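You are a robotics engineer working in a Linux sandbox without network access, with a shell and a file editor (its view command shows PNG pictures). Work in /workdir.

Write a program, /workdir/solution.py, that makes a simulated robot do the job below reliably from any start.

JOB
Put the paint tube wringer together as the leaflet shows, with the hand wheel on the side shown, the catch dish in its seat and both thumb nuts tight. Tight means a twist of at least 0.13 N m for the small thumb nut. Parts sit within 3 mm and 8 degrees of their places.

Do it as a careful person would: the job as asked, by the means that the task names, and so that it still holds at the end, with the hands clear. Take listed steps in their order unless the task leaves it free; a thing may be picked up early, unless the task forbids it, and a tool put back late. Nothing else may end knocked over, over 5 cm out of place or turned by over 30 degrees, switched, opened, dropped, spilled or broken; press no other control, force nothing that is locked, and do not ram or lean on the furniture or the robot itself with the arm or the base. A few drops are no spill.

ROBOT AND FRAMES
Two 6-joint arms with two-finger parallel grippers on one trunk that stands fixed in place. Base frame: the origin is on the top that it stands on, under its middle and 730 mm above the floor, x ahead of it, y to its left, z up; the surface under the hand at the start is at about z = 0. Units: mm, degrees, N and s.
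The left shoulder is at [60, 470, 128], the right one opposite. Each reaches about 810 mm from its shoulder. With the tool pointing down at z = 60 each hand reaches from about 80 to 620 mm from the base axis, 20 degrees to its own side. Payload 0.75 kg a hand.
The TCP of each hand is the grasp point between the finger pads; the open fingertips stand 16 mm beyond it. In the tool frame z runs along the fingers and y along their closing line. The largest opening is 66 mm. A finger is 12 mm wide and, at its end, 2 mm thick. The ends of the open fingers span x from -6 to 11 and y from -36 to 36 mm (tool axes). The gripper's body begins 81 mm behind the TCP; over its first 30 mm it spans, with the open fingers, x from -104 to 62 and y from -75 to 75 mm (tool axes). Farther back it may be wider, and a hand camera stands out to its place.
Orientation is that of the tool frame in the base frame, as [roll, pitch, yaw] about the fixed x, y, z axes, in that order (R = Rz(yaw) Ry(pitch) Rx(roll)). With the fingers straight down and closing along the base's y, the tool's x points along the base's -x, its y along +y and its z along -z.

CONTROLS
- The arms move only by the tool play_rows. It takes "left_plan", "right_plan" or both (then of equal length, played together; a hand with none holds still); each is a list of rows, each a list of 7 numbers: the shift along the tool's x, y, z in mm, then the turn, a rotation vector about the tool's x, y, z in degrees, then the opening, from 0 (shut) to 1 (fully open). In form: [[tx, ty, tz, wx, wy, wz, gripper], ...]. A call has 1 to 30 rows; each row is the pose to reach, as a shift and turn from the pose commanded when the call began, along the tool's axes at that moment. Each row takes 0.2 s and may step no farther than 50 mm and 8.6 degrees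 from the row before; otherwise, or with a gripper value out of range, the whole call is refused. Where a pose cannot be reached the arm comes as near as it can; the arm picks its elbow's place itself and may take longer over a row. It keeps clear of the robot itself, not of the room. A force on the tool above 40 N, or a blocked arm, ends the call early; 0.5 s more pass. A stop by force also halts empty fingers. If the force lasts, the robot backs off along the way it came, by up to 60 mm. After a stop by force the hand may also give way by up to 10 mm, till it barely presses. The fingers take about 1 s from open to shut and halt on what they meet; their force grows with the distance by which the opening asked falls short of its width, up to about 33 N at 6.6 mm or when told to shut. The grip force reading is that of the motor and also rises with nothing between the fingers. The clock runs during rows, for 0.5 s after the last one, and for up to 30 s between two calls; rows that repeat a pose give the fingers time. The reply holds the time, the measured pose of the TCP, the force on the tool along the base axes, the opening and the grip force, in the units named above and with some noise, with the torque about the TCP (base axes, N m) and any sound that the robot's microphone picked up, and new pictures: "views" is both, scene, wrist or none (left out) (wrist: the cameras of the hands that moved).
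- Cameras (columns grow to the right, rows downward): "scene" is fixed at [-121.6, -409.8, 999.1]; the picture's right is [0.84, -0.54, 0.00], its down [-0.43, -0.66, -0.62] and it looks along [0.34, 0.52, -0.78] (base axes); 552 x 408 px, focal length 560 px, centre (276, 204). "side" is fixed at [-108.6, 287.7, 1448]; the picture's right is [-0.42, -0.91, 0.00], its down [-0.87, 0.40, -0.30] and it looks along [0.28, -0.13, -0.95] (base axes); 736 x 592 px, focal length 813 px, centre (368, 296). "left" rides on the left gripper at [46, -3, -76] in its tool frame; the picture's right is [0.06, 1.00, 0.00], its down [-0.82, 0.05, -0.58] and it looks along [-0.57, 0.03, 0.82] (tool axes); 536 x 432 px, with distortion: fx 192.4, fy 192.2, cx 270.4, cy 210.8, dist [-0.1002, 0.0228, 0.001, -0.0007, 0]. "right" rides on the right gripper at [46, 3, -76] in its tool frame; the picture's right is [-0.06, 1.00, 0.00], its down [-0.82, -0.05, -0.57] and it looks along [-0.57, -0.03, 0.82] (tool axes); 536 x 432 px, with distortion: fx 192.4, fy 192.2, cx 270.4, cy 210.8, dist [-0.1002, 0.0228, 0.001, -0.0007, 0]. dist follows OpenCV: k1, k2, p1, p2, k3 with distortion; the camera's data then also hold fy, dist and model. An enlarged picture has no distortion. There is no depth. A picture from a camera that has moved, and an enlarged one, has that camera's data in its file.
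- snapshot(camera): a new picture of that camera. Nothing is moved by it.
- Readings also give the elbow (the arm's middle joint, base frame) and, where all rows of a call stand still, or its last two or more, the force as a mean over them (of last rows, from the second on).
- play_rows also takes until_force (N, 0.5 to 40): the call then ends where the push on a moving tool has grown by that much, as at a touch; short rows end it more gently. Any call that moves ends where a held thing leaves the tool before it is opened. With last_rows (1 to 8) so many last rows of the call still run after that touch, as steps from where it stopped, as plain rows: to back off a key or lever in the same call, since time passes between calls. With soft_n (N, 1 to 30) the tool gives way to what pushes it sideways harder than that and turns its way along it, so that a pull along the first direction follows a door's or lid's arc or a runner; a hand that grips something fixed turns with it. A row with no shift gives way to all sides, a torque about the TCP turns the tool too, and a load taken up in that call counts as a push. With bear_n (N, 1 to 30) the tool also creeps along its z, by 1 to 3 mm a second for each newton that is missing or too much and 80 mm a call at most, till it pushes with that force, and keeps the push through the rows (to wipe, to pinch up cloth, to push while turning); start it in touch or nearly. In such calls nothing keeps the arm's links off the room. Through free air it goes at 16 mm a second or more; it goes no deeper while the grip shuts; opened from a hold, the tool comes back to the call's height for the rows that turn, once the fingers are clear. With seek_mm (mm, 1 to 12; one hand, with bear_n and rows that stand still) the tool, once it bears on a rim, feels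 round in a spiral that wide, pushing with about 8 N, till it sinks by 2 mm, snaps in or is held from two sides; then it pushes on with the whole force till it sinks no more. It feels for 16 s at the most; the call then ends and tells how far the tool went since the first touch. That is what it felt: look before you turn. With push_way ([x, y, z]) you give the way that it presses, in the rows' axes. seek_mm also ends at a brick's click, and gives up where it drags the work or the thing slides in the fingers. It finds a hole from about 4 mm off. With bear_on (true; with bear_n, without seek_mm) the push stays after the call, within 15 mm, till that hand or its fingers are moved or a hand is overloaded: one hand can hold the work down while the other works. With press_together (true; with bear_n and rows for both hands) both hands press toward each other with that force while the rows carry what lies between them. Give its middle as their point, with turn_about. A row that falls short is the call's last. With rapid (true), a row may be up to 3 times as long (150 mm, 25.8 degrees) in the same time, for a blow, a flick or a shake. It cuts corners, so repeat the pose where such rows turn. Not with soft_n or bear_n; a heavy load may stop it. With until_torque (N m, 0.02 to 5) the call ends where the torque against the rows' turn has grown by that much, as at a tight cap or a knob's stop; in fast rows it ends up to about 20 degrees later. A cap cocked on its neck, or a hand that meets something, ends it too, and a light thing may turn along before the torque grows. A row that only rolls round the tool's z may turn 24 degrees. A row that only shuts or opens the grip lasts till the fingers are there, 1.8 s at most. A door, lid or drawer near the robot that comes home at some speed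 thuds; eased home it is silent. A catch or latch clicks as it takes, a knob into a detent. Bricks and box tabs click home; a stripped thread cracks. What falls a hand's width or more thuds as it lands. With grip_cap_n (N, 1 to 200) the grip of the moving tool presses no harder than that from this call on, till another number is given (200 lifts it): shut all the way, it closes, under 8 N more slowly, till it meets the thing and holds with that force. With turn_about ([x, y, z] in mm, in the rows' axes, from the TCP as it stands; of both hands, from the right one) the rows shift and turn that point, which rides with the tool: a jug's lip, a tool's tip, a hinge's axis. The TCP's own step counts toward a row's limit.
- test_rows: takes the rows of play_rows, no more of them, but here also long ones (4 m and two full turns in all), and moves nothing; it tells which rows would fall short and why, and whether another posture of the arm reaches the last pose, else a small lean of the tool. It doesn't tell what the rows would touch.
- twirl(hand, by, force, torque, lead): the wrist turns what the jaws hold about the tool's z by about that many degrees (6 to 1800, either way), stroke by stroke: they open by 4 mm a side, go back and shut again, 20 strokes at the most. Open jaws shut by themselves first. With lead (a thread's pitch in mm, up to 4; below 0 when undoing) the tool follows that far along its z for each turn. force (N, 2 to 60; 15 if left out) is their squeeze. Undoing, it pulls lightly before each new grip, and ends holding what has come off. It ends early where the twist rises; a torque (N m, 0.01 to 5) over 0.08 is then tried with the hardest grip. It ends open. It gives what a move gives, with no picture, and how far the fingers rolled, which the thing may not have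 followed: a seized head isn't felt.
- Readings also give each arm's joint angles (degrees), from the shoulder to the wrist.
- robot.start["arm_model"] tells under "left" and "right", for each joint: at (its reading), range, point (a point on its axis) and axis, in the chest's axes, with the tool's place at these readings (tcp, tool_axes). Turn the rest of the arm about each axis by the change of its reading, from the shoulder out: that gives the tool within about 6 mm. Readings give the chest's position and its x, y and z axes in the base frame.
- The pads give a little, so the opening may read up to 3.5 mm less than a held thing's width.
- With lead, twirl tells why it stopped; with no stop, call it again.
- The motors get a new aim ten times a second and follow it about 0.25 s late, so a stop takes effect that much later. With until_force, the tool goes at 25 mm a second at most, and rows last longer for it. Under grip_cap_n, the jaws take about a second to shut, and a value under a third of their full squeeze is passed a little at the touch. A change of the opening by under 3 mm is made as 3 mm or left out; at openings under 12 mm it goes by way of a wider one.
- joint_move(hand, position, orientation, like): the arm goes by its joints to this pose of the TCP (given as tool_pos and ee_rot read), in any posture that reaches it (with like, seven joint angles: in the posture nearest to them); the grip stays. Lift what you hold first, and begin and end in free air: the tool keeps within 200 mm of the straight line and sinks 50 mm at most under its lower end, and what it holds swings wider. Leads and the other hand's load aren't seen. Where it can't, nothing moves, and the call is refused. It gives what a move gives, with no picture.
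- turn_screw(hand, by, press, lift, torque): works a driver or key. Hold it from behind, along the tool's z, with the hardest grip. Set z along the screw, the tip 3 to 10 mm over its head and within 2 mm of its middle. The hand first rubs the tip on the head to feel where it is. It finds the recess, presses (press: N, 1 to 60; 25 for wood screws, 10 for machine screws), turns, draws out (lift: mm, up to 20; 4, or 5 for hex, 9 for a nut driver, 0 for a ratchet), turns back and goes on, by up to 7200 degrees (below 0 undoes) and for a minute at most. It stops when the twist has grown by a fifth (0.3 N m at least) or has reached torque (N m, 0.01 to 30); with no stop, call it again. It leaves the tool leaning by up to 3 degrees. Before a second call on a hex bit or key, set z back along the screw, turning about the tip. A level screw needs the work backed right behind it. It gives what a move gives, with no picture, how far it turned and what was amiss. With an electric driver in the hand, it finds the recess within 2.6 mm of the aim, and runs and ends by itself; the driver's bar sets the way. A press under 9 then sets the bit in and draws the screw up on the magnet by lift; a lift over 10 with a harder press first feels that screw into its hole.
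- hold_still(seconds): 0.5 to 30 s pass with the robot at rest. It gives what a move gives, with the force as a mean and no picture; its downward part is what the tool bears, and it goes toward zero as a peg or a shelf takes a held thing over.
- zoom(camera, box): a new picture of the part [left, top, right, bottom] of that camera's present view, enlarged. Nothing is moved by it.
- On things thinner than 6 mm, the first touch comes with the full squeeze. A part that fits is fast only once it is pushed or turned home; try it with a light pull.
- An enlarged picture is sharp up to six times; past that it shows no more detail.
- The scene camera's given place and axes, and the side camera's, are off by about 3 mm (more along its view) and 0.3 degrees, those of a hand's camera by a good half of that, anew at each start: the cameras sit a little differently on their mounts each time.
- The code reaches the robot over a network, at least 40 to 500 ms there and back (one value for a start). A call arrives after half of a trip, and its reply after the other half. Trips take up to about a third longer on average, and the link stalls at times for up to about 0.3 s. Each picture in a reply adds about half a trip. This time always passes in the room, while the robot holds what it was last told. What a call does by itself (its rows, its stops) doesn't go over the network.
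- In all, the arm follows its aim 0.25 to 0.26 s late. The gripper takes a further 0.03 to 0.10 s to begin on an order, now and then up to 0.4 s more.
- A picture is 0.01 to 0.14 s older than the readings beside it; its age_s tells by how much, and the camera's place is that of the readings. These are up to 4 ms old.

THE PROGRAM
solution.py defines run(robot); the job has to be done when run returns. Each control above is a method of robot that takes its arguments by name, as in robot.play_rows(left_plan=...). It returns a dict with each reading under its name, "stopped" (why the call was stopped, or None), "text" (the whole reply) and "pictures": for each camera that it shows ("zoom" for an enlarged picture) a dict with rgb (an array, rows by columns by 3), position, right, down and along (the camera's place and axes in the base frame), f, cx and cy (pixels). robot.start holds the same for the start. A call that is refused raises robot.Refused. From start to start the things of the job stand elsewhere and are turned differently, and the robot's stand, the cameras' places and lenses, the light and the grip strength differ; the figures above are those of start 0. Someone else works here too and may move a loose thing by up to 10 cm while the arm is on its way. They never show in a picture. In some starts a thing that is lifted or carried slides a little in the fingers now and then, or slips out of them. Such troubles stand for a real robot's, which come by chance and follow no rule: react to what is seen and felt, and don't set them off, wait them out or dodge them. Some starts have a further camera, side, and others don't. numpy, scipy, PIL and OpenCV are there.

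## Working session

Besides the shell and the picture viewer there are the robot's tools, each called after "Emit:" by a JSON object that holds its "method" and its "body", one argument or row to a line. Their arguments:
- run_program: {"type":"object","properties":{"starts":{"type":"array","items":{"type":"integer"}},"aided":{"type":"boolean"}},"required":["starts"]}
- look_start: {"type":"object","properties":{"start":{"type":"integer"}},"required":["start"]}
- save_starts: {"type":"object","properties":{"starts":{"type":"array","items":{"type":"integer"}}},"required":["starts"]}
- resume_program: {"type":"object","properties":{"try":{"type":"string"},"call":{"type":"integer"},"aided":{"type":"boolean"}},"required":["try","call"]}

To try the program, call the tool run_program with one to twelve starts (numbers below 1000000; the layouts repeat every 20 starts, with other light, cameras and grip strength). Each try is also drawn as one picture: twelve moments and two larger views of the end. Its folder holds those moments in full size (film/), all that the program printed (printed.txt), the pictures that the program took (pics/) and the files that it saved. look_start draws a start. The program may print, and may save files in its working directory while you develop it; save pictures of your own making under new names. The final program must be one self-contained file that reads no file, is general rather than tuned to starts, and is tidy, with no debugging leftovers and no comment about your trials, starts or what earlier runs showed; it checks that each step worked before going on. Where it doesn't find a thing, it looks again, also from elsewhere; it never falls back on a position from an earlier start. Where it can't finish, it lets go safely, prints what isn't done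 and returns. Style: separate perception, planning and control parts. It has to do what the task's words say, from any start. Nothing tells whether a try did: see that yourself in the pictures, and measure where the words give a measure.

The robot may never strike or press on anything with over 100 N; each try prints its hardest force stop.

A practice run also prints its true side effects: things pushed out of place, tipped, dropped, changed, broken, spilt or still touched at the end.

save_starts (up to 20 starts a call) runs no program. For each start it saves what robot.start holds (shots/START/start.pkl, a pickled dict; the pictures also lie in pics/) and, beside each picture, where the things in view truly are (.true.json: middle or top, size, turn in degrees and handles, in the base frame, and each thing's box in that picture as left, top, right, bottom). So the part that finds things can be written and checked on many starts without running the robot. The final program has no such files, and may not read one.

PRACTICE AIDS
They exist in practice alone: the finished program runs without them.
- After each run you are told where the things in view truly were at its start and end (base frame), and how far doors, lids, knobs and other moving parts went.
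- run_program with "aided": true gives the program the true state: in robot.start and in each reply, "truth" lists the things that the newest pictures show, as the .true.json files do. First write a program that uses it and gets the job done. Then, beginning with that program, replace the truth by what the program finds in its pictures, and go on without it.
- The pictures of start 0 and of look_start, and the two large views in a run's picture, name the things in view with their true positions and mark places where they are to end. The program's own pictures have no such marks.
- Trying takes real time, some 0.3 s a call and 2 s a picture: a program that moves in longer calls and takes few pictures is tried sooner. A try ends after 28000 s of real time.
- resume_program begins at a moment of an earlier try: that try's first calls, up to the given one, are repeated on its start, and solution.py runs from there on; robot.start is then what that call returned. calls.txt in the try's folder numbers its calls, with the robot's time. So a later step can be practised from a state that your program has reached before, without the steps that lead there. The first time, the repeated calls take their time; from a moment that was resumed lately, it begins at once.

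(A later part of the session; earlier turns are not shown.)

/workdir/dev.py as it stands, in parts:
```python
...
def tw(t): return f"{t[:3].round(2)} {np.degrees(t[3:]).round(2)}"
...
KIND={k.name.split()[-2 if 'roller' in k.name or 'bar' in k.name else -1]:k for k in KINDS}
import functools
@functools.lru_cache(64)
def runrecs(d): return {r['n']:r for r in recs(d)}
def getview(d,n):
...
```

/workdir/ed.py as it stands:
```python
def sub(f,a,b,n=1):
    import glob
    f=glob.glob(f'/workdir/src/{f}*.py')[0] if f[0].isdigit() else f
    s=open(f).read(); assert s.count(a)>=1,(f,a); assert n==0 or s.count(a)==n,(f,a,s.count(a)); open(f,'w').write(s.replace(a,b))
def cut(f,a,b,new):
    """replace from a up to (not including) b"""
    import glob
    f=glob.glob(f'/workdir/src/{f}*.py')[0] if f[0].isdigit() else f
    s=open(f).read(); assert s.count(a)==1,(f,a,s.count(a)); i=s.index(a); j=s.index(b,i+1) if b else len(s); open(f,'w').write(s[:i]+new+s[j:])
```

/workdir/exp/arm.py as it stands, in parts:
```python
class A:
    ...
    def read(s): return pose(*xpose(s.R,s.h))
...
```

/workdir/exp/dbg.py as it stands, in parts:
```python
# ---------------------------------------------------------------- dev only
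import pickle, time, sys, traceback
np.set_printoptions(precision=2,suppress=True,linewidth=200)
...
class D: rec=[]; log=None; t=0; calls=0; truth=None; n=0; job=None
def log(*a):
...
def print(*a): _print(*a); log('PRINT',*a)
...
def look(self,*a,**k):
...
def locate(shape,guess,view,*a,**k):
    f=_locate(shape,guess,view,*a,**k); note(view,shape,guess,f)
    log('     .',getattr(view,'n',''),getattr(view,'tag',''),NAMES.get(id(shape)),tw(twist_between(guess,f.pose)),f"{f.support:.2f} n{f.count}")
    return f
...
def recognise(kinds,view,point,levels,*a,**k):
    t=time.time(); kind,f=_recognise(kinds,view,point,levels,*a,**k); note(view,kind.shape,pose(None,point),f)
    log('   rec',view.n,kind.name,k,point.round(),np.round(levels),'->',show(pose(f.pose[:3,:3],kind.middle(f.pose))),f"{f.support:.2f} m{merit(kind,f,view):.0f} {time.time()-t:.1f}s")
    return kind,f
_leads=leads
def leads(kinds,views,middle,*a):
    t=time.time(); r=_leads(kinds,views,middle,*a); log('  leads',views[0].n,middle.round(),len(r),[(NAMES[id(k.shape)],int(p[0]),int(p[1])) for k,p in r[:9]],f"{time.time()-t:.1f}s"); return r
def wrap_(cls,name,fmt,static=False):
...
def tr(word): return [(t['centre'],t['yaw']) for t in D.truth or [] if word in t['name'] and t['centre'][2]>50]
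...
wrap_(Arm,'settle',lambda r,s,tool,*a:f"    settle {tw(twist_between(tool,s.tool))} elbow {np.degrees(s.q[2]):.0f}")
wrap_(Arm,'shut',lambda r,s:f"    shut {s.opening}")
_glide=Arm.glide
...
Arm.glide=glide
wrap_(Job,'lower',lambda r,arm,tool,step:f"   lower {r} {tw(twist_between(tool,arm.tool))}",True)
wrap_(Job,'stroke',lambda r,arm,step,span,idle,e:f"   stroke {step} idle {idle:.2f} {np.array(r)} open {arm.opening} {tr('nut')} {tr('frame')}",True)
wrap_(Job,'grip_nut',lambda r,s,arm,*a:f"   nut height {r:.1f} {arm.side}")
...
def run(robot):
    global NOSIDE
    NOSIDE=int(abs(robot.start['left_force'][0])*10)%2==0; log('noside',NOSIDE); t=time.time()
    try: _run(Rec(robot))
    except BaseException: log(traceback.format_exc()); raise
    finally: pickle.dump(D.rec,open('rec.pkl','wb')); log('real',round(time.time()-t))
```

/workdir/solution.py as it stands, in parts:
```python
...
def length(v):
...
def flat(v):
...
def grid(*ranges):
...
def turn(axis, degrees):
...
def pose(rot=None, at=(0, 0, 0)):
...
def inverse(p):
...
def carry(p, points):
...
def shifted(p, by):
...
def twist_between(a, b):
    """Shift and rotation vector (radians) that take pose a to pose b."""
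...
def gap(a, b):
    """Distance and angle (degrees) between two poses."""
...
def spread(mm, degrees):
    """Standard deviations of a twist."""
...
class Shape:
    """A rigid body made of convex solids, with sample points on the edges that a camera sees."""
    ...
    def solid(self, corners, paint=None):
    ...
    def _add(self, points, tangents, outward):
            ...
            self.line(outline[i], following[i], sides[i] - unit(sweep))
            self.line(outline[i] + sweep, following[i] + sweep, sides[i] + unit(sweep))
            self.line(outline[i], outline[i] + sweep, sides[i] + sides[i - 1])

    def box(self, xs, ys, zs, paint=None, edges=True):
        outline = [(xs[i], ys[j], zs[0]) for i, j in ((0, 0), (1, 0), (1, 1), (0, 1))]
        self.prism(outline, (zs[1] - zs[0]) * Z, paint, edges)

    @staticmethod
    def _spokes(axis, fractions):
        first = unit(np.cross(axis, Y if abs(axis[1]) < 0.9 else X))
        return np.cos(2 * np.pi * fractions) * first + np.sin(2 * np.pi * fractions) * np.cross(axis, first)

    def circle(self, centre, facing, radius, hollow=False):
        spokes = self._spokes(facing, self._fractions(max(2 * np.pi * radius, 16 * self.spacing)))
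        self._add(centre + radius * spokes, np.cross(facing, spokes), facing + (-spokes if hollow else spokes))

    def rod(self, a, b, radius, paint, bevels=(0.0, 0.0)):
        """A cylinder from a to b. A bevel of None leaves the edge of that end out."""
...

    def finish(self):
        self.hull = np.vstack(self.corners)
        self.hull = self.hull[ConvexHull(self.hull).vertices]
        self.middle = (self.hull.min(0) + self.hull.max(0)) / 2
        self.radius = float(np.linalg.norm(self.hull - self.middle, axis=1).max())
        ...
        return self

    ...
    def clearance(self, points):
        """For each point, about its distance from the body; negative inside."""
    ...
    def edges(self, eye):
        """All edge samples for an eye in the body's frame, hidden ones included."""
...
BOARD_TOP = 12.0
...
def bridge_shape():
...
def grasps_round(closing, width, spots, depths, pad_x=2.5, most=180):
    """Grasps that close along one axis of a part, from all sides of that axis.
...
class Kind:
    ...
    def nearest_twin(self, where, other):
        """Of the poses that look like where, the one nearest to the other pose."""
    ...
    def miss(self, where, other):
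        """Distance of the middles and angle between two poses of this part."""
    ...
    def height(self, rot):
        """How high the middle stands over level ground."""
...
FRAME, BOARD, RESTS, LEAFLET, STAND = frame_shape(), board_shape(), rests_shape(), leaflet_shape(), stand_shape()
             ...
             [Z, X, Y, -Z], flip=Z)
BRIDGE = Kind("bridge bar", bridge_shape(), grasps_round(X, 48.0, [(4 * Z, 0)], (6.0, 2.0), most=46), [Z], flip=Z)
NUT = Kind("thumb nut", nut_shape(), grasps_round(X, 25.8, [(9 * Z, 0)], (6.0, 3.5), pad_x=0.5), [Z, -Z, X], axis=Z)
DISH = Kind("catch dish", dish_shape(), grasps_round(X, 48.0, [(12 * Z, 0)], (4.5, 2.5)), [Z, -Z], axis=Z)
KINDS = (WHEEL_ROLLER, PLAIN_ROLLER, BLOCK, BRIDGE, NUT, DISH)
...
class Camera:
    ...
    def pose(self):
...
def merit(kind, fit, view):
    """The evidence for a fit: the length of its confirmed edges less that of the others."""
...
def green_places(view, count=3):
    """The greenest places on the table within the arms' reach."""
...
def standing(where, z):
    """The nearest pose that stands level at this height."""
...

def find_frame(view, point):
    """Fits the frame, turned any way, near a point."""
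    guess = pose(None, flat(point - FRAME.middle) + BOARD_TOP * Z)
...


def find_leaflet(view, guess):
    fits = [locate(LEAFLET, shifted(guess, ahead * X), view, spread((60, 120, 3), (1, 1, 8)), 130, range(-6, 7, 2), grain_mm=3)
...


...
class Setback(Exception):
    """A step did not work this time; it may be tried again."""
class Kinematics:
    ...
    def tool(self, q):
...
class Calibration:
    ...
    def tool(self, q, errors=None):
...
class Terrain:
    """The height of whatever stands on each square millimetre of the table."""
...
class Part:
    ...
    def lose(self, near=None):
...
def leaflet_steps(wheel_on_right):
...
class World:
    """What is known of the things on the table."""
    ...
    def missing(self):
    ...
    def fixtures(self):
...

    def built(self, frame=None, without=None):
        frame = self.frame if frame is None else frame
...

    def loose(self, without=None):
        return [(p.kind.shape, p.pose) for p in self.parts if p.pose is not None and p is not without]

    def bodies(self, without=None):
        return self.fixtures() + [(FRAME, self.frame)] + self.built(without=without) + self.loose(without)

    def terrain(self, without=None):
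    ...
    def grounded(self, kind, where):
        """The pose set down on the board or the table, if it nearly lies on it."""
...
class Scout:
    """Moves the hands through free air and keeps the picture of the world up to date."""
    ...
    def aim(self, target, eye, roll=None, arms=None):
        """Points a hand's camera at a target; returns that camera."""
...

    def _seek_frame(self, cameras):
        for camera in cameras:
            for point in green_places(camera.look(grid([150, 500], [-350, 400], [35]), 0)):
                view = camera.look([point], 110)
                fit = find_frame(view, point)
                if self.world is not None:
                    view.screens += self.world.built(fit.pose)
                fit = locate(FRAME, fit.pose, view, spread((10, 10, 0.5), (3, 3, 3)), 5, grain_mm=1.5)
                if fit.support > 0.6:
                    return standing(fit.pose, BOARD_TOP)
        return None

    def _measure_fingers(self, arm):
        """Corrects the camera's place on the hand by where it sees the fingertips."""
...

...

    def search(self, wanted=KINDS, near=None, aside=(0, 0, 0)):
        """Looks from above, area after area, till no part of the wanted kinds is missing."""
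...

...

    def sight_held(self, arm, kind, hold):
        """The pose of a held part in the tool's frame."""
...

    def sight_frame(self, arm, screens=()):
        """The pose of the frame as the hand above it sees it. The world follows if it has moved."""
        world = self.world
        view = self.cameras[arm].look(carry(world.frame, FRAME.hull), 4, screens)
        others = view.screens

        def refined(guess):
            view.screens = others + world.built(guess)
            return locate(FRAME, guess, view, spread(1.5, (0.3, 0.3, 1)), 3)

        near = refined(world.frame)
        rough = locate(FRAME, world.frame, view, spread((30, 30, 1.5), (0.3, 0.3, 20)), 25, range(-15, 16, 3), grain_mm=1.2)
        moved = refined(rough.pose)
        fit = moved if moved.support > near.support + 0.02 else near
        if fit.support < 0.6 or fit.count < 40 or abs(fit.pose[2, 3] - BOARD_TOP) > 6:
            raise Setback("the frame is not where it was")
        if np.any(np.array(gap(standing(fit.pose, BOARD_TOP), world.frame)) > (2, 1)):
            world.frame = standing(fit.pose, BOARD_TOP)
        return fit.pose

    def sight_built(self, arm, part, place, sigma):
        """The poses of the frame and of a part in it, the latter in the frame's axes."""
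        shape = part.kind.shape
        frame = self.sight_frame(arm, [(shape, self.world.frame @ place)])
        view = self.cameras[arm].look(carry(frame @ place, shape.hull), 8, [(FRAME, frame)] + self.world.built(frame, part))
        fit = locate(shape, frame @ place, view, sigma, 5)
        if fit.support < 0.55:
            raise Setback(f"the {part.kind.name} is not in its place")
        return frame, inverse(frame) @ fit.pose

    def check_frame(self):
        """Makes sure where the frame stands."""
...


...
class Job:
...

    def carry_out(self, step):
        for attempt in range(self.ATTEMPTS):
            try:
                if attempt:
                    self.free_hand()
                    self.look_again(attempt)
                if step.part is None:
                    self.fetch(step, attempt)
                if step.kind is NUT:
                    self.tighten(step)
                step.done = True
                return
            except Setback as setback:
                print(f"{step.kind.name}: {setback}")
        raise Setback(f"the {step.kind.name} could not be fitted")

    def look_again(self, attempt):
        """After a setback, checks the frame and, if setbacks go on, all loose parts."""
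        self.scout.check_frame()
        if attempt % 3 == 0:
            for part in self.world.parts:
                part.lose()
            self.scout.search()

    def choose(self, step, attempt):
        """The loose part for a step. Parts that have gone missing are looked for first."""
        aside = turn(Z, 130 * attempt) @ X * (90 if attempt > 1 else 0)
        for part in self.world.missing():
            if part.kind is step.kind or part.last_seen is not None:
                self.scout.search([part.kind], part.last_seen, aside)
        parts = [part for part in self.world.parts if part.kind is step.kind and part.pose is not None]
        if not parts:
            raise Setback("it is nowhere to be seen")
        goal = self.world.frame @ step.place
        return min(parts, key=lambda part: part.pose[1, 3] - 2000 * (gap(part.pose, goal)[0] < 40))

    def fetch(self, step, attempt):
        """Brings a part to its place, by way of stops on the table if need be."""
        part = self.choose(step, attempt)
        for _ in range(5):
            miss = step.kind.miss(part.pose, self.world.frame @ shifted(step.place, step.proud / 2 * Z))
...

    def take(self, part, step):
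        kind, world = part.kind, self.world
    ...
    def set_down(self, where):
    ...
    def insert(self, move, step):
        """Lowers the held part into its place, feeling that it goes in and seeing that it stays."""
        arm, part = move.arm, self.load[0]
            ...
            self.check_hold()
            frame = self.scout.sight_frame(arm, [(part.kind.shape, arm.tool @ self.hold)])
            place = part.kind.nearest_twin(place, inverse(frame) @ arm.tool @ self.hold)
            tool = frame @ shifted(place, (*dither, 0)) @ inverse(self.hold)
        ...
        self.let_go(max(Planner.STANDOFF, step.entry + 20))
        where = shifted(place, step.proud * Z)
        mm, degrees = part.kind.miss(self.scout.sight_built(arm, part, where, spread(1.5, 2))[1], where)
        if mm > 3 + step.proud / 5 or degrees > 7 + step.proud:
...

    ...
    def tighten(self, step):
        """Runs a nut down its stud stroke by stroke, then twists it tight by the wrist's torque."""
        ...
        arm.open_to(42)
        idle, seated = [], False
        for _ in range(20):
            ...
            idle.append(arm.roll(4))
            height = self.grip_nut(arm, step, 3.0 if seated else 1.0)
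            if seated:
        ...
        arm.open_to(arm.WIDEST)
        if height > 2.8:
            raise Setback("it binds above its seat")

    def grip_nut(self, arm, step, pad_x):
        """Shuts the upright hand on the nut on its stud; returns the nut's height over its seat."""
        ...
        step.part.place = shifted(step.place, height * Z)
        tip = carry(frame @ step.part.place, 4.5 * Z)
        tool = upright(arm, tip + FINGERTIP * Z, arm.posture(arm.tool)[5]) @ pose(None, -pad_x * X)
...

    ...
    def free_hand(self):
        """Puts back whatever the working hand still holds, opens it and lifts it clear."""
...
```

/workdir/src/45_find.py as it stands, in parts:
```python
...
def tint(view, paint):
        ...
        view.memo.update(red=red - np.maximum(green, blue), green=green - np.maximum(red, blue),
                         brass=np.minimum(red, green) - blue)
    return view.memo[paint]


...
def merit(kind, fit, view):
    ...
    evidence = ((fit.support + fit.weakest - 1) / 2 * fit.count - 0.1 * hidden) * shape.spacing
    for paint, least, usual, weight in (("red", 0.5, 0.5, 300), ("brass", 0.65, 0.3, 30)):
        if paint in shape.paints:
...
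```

```bash
cd /workdir && python3 - <<'E'
from ed import sub,cut
sub('20','''    def finish(self):''','''    def include(self, other, where, edges):
        """Adds another shape at a pose, with or without its edges."""
        for corners, paint in zip(other.corners, other.paints):
            self.solid(carry(where, corners), paint)
        if edges:
            points, tangents, outward = np.hsplit(other.samples, 3)
            self._add(carry(where, points), tangents @ where[:3, :3].T, outward @ where[:3, :3].T)
            self.rods += [(carry(where, middles), where[:3, :3] @ axis, radius) for middles, axis, radius in other.rods]

    def finish(self):''')
sub('45','''                         brass=np.minimum(red, green) - blue)''','''                         brass=np.minimum(red, green) - blue, white=blue - np.median(blue))''')
sub('45','''("brass", 0.65, 0.3, 30)):''','''("brass", 0.65, 0.3, 30), ("white", 0.1, 0.7, 100)):''')
cut('45','def find_frame','def find_leaflet','''def find_frame(shape, view, point):
    """Fits the frame, standing turned any way near a point."""
    guess = pose(None, flat(point - shape.middle) + BOARD_TOP * Z)
    rough = locate(shape, guess, view, spread((60, 60, 0.3), (0.5, 0.5, 300)), 60, range(-180, 180, 4), grain_mm=1.5)
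    return locate(shape, rough.pose, view, spread((10, 10, 0.5), 3), 5, grain_mm=1.5)


''')
sub('45','''def leads(''','''def convincing(kind, fit, view):
    return fit.support > 0.62 and fit.weakest > 0.5 and merit(kind, fit, view) > 18


def leads(''')
cut('60','    def built(self','    def loose','''    def built(self, frame, without=None):
        return [(p.kind.shape, frame @ p.place) for p in self.parts if p.place is not None and p is not without]

    def assembly(self):
        """The frame with what is built into it. Of the parts, only the bridge sits exactly enough to go by."""
        shape = Shape()
        for other, where in [(FRAME, pose())] + self.built(pose()):
            shape.include(other, where, other in (FRAME, BRIDGE.shape))
        return shape.finish()

''')
sub('60','self.built(without=without)','self.built(self.frame, without)')
sub('25','''grasps_round(X, 48.0, [(4 * Z, 0)], (6.0, 2.0), most=46), [Z], flip=Z)''','''
              grasps_round(X, 48.0, [(4 * Z + y * Y, 3 * abs(y)) for y in (0, 14, -14)], (6.0, 2.0), most=46), [Z], flip=Z)''')
sub('25','bridge_shape(), \n','bridge_shape(),\n')
cut('70','    def _seek_frame','    def _measure_fingers','''    def _seek_frame(self, cameras):
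        shape = FRAME if self.world is None else self.world.assembly()
        for camera in cameras:
            for point in green_places(camera.look(grid([150, 500], [-350, 400], [35]), 0)):
                fit = find_frame(shape, camera.look([point], 110), point)
                if fit.support > 0.6:
                    return standing(fit.pose, BOARD_TOP)
        return None

''')
cut('70','    def search(','    def sight_held','''    def search(self, wanted=KINDS, near=None, attempt=0):
        """Looks from above, area after area, till no part of the wanted kinds is missing.

        Later attempts look from other sides and follow fainter leads.
        """
        areas = [carry(self.world.board, (-20, y, 0)) for y in (220, -220)]
        areas += [np.array([x, y, BOARD_TOP]) for x, y in ((150, 220), (150, -220), (480, 400), (480, -400))]
        if near is not None:
            areas = sorted(areas + [flat(near) + BOARD_TOP * Z], key=lambda middle: length(middle - near))
        aside, least = (90 * turn(Z, 130 * attempt) @ X, 0) if attempt > 1 else (0, 14)
        for middle in areas:
            if any(part.kind in wanted for part in self.world.missing()):
                self._sweep(middle, middle + 400 * Z + aside, least)

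    def _sweep(self, middle, eye, least):
        world, camera = self.world, self.aim(middle, eye)
        corners = grid([0, self.AREA[0]], [0, self.AREA[1]], [0])
        screens = world.fixtures() + world.built(world.frame) + world.loose()
        views = [camera.look(middle + corners - corner, 5, screens) for corner in corners]
        kinds = [kind for kind in KINDS if any(part.kind is kind for part in world.missing())]
        outlined, tried = [(BOARD, world.board), (FRAME, world.frame)], []
        found = leads(kinds, views, middle, self.AREA + 20, Terrain(outlined[:1]).under, outlined)
        for evidence, kind, point in sorted(found, key=lambda lead: -lead[0]):
            rivals = next(group for group in self.LOOK_ALIKES if kind in group)
            explained = any(shape.clearance(carry(inverse(where), [point]))[0] < 5 for shape, where in world.loose())
            if evidence < least or explained or any(group is rivals and length(point - other) < 15 for group, other in tried):
                continue
            if len(tried) < 4 and any(part.kind in rivals for part in world.missing()) and not self.inspect(rivals, point):
                tried.append((rivals, point))

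    def inspect(self, kinds, point):
        """Looks closely at a point and books the missing part that lies there, if any."""
        radius = max(kind.shape.radius for kind in kinds)
        levels = self.world.terrain().levels(point, radius)
        for aside in ((-50, 0, 0), (30, 100, 0), (0, -100, 0)):
            view = self.aim(point, point + (170 + 2 * radius) * Z + aside).look([point], radius + 15, self.world.bodies())
            kind, fit = recognise(kinds, view, point, levels, 15)
            if not convincing(kind, fit, view) or (len(levels) > 1 and fit.support < 0.8):
                leaning = recognise(kinds, view, point, levels, 15, tilted=True)
                if merit(*leaning, view) > merit(kind, fit, view) + 6:
                    kind, fit = leaning
            if convincing(kind, fit, view):
                for part in [part for part in self.world.missing() if part.kind is kind][:1]:
                    part.pose = self.world.grounded(kind, fit.pose)
                    return True
                return False
            if merit(kind, fit, view) < 0:
                break
        return False

    def sight_loose(self, arm, part):
        """The pose of a loose part as the hand above it sees it."""
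        kind, middle = part.kind, part.kind.middle(part.pose)
        view = self.cameras[arm].look(carry(part.pose, kind.shape.hull), 10, self.world.bodies(part))
        fits = [locate(kind.shape, part.pose, view, spread((6, 6, 3), (2, 2, 8)), 10, (-4, -2, 0, 2, 4))]
        if fits[0].support < 0.72:
            fits.append(recognise([kind], view, middle, [middle[2] - kind.height(part.pose[:3, :3])], 25)[1])
        fit = max(fits, key=lambda fit: merit(kind, fit, view))
        if fit.support < 0.6 or fit.weakest < 0.48:
            part.lose()
            raise Setback(f"the {kind.name} is not where it was")
        return fit.pose

''')
cut('70','    def sight_frame','    def check_frame','''    def sight_frame(self, arm, screens=()):
        """The pose of the frame as the hand above it sees it. The world follows if it has moved."""
        world, shape = self.world, self.world.assembly()
        view = self.cameras[arm].look(carry(world.frame, FRAME.hull), 4, screens)
        rough = locate(shape, world.frame, view, spread((30, 30, 1.5), (0.3, 0.3, 20)), 25, range(-15, 16, 3), grain_mm=1.2)
        near, moved = (locate(shape, guess, view, spread(1.5, (0.3, 0.3, 1)), 3) for guess in (world.frame, rough.pose))
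        fit = moved if moved.support > near.support + 0.02 else near
        if fit.support < 0.6 or fit.weakest < 0.4 or fit.count < 40 or abs(fit.pose[2, 3] - BOARD_TOP) > 6:
            raise Setback("the frame is not where it was")
        if np.any(np.array(gap(standing(fit.pose, BOARD_TOP), world.frame)) > (2, 1)):
            world.frame = standing(fit.pose, BOARD_TOP)
        return fit.pose

    def sight_seat(self, arm, kind, place, screens):
        """The pose of the frame, refined on its edges round a place."""
        frame = self.sight_frame(arm, screens)
        view = self.cameras[arm].look(carry(frame @ place, kind.shape.hull), 10, screens + self.world.built(frame))
        fit = locate(FRAME, frame, view, spread(0.6, 0.2), 1.5)
        return fit.pose if fit.support > 0.6 and fit.count >= 12 and gap(fit.pose, frame)[0] < 2.5 else frame

    def sight_built(self, arm, part, place, sigma):
        """The poses of the frame and of a part in it, the latter in the frame's axes."""
        shape = part.kind.shape
        frame = self.sight_frame(arm, [(shape, self.world.frame @ place)])
        view = self.cameras[arm].look(carry(frame @ place, shape.hull), 8, [(FRAME, frame)] + self.world.built(frame, part))
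        fit = locate(shape, frame @ place, view, sigma, 5)
        if fit.support < 0.6 or fit.weakest < 0.48 or merit(part.kind, fit, view) < 5:
            raise Setback(f"the {part.kind.name} is not in its place")
        return frame, inverse(frame) @ fit.pose

''')
cut('80','    def carry_out','    def take(','''    def carry_out(self, step):
        for attempt in range(self.ATTEMPTS):
            try:
                if attempt:
                    self.free_hand()
                    self.look_again(step, attempt)
                if step.part is None:
                    self.fetch(step, attempt)
                if step.kind is NUT:
                    self.tighten(step)
                step.done = True
                return
            except Setback as setback:
                print(f"{step.kind.name}: {setback}")
        raise Setback(f"the {step.kind.name} could not be fitted")

    def look_again(self, step, attempt):
        """After a setback, checks the frame, the step's place and, if setbacks go on, all loose parts."""
        self.scout.check_frame()
        lost = [part for part in self.world.missing() if part.kind is step.kind]
        if lost and step.part is None:
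            middle = step.kind.middle(self.world.frame @ step.place)
            with contextlib.suppress(Setback):
                self.confirm(self.scout.aim(middle, middle + (-70, 0, 170)).arm, lost[0], step)
        if attempt % 3 == 0:
            for part in self.world.parts:
                part.lose()
            self.scout.search()

    def choose(self, step, attempt):
        """The loose part for a step. Parts that have gone missing are looked for first."""
        for part in self.world.missing():
            if part.kind is step.kind or part.last_seen is not None:
                self.scout.search([part.kind], part.last_seen, attempt)
        parts = [part for part in self.world.parts if part.kind is step.kind and part.pose is not None]
        if not parts:
            raise Setback("it is nowhere to be seen")
        goal = self.world.frame @ step.place
        return min(parts, key=lambda part: part.pose[1, 3] - 2000 * (gap(part.pose, goal)[0] < 40))

    def fetch(self, step, attempt):
        """Brings a part to its place, by way of stops on the table if need be."""
        part = self.choose(step, attempt)
        for _ in range(5):
            move = self.take(part, step)
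            if move.final:
                self.insert(move, step)
                self.confirm(move.arm, part, step)
                return
            self.set_down(move.end)
        raise Setback("it cannot be turned the right way up")

    def confirm(self, arm, part, step):
        """Books a part as built in, once the hand sees it in its place."""
        place = shifted(step.place, step.proud * Z)
        mm, degrees = part.kind.miss(self.scout.sight_built(arm, part, place, spread(1.5, 2))[1], place)
        if mm > 3 + step.proud / 4 or degrees > 7 + step.proud:
            raise Setback("it has not stayed in its place")
        part.pose, part.place, step.part = None, place, part

''')
cut('80','''            frame = self.scout.sight_frame(arm, [(part''','''            place = part.kind.nearest''','''            frame = self.scout.sight_seat(arm, part.kind, place, [(part.kind.shape, arm.tool @ self.hold)])
''')
cut('80','''        where = shifted(place, step.proud * Z)
        mm, deg''','''
    @staticmethod
    def lower''','')
sub('80','"""Lowers the held part into its place, feeling that it goes in and seeing that it stays."""','"""Lowers the held part into its place, feeling that it goes in, and lets go."""')
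sub('80','idle, seated = [], False','idle, seated, height = [], False, np.inf')
sub('80','height = self.grip_nut(arm, step, 3.0 if seated else 1.0)','height = min(self.grip_nut(arm, step, 3.0 if seated else 1.0), height - 0.8)')
sub('80','''        if height > 2.8:
            raise''','''        if gap(step.part.place, step.place)[0] > 2.8:
            raise''')
sub('80','tip = carry(frame @ step.part.place, 4.5 * Z)','tip = NUT.middle(frame @ nut) - 2.5 * Z')
sub('00','import functools','import contextlib\nimport functools')
sub('exp/dbg.py',"""wrap_(Job,'stroke',lambda r,arm,step,span,idle,e:f"   stroke {step} idle {idle:.2f} {np.array(r)} open {arm.opening} {tr('nut')} {tr('frame')}",True)""",
"""wrap_(Job,'stroke',lambda r,arm,step,span,idle,e:f"   stroke {step} idle {idle:.2f} {np.round(np.array(r)*100).astype(int)} open {arm.opening} drift {(arm.tool[:3,3]-D.at).round(1)} {tr('nut')} {tr('frame')}",True)
def at(arm): D.at=arm.tool[:3,3]; return ''""")
sub('exp/dbg.py',"""f"    shut {s.opening}")""","""f"    shut {s.opening}{at(s)}")""")
sub('exp/dbg.py',"""f"{f.support:.2f} n{f.count}")""","""f"{f.support:.2f} w{f.weakest:.2f} n{f.count}",*[f"m{merit(k,f,view):.0f}" for k in KINDS if k.shape is shape])""")
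sub('exp/dbg.py',"""f"{f.support:.2f} m{merit(kind""","""f"{f.support:.2f} w{f.weakest:.2f} m{merit(kind""")
sub('exp/dbg.py',"import pickle, time, sys, traceback","import pickle, time, sys, traceback, warnings\nwarnings.filterwarnings('ignore',message='Gimbal')")
sub('exp/dbg.py',"wrap_(Job,'lower'","""_sb=Scout.sight_built
def sb(s,arm,part,place,sigma):
    r=_sb(s,arm,part,place,sigma); log('    built',part.kind.name,tw(twist_between(place,part.kind.nearest_twin(r[1],place)))); return r
Scout.sight_built=sb
wrap_(Job,'lower'""")
E
cat > b.sh <<'E'
cd /workdir; cat src/*.py exp/dbg.py > solution.py; python3 -c "import solution"
E
sh b.sh
cat > t23.py <<'E'
from dev import *
d='019_start46'
w=World(runrecs(d)[95]['fits'][0][1]); st=leaflet_steps(True)
for p,s in list(zip(w.parts,st))[:6]: p.place=s.place
t=time.time(); A=w.assembly(); print(time.time()-t)
ims=[]
for n in (95,96,97):
    v=getview(d,n); v.screens=v.screens[:1]+v.screens[-1:] if n<97 else v.screens[-1:]
    f=locate(A,w.frame,v,spread(1.5,(.3,.3,1)),3); print(tw(twist_between(w.frame,f.pose)),f.support,f.weakest,f.count)
E
python3 t23.py; python3 t22.py 019_start40
```

```text
0.008047342300415039
[-0.39 -1.7  -0.85] [-0.11 -0.06 -0.52] 0.8489513396215721 0.8265455449873815 217
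[-0.31 -0.32 -0.58] [-0.02  0.09 -0.84] 0.8802996864391549 0.8484527081580243 159
[-0.54  0.39  0.29] [-0.16 -0.06 -0.59] 0.7510520707662217 0.7014337890426088 478
019_start40 18 12s +wheel191 +block93 ~plain77 +block61 +nut37 +plain30 ~nut3 ~nut-0
019_start40 36 11s +bridge190 +dish142 +nut71 +nut61 ~block6
```

```bash
cd /workdir && python3 - <<'E'
from ed import sub
sub('exp/dbg.py',"finally: pickle.dump","finally: log('TRUTH',[(t['name'],t['centre'],t['yaw'],t['tilt']) for t in D.truth or []]); pickle.dump")
E
sh b.sh; cat > summ.py <<'E'
import sys,glob,re,numpy as np
PL={'hand wheel roller':[(0,-9,36)],'plain roller':[(0,0,56)],'bearing block':[(0,45,69.5),(0,-45,69.5)],'bridge bar':[(0,0,84)],'small thumb nut':[(16,45,95),(-16,-45,95)],'catch dish':[(-57,0,28.3)]}
for d in sorted(sum([glob.glob(f'runs/{a}*') for a in sys.argv[1:]],[])):
    try: L=open(d+'/log.txt').read().split('\n')
    except: print(d,'no log'); continue
    out=''
    for l in L:
        if ' TRUTH ' in l:
            T=eval(l.split('TRUTH')[1]); F=[t for t in T if 'frame' in t[0]]
            if F:
                a=np.radians(F[0][2]+90); R=np.array([[np.cos(a),-np.sin(a),0],[np.sin(a),np.cos(a),0],[0,0,1]]); o=np.array(F[0][1])*[1,1,0]+R@[25.9,0,0]
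                out=f"frame {F[0][1][:2]} {F[0][2]+90:.0f} err "+' '.join(f"{t[0].split()[-2][:2]}{min(np.linalg.norm(R.T@(np.array(t[1])-o)-p) for p in PL[t[0]]):.1f}" for t in T if t[0] in PL)
    print('#',d[5:],L[-2].strip(),out)
    last=None;k=0
    for l in L:
        if 'PRINT' in l or ' ! ' in l or 'Traceback' in l or 'Error' in l:
            if 'is together' in l or (' ! ' in l and 'stopped in row' in l): continue
            k+=1
            if k<9 or 'Not done' in l: print('     ',l[:170])
E
```

```text
(no output)
```

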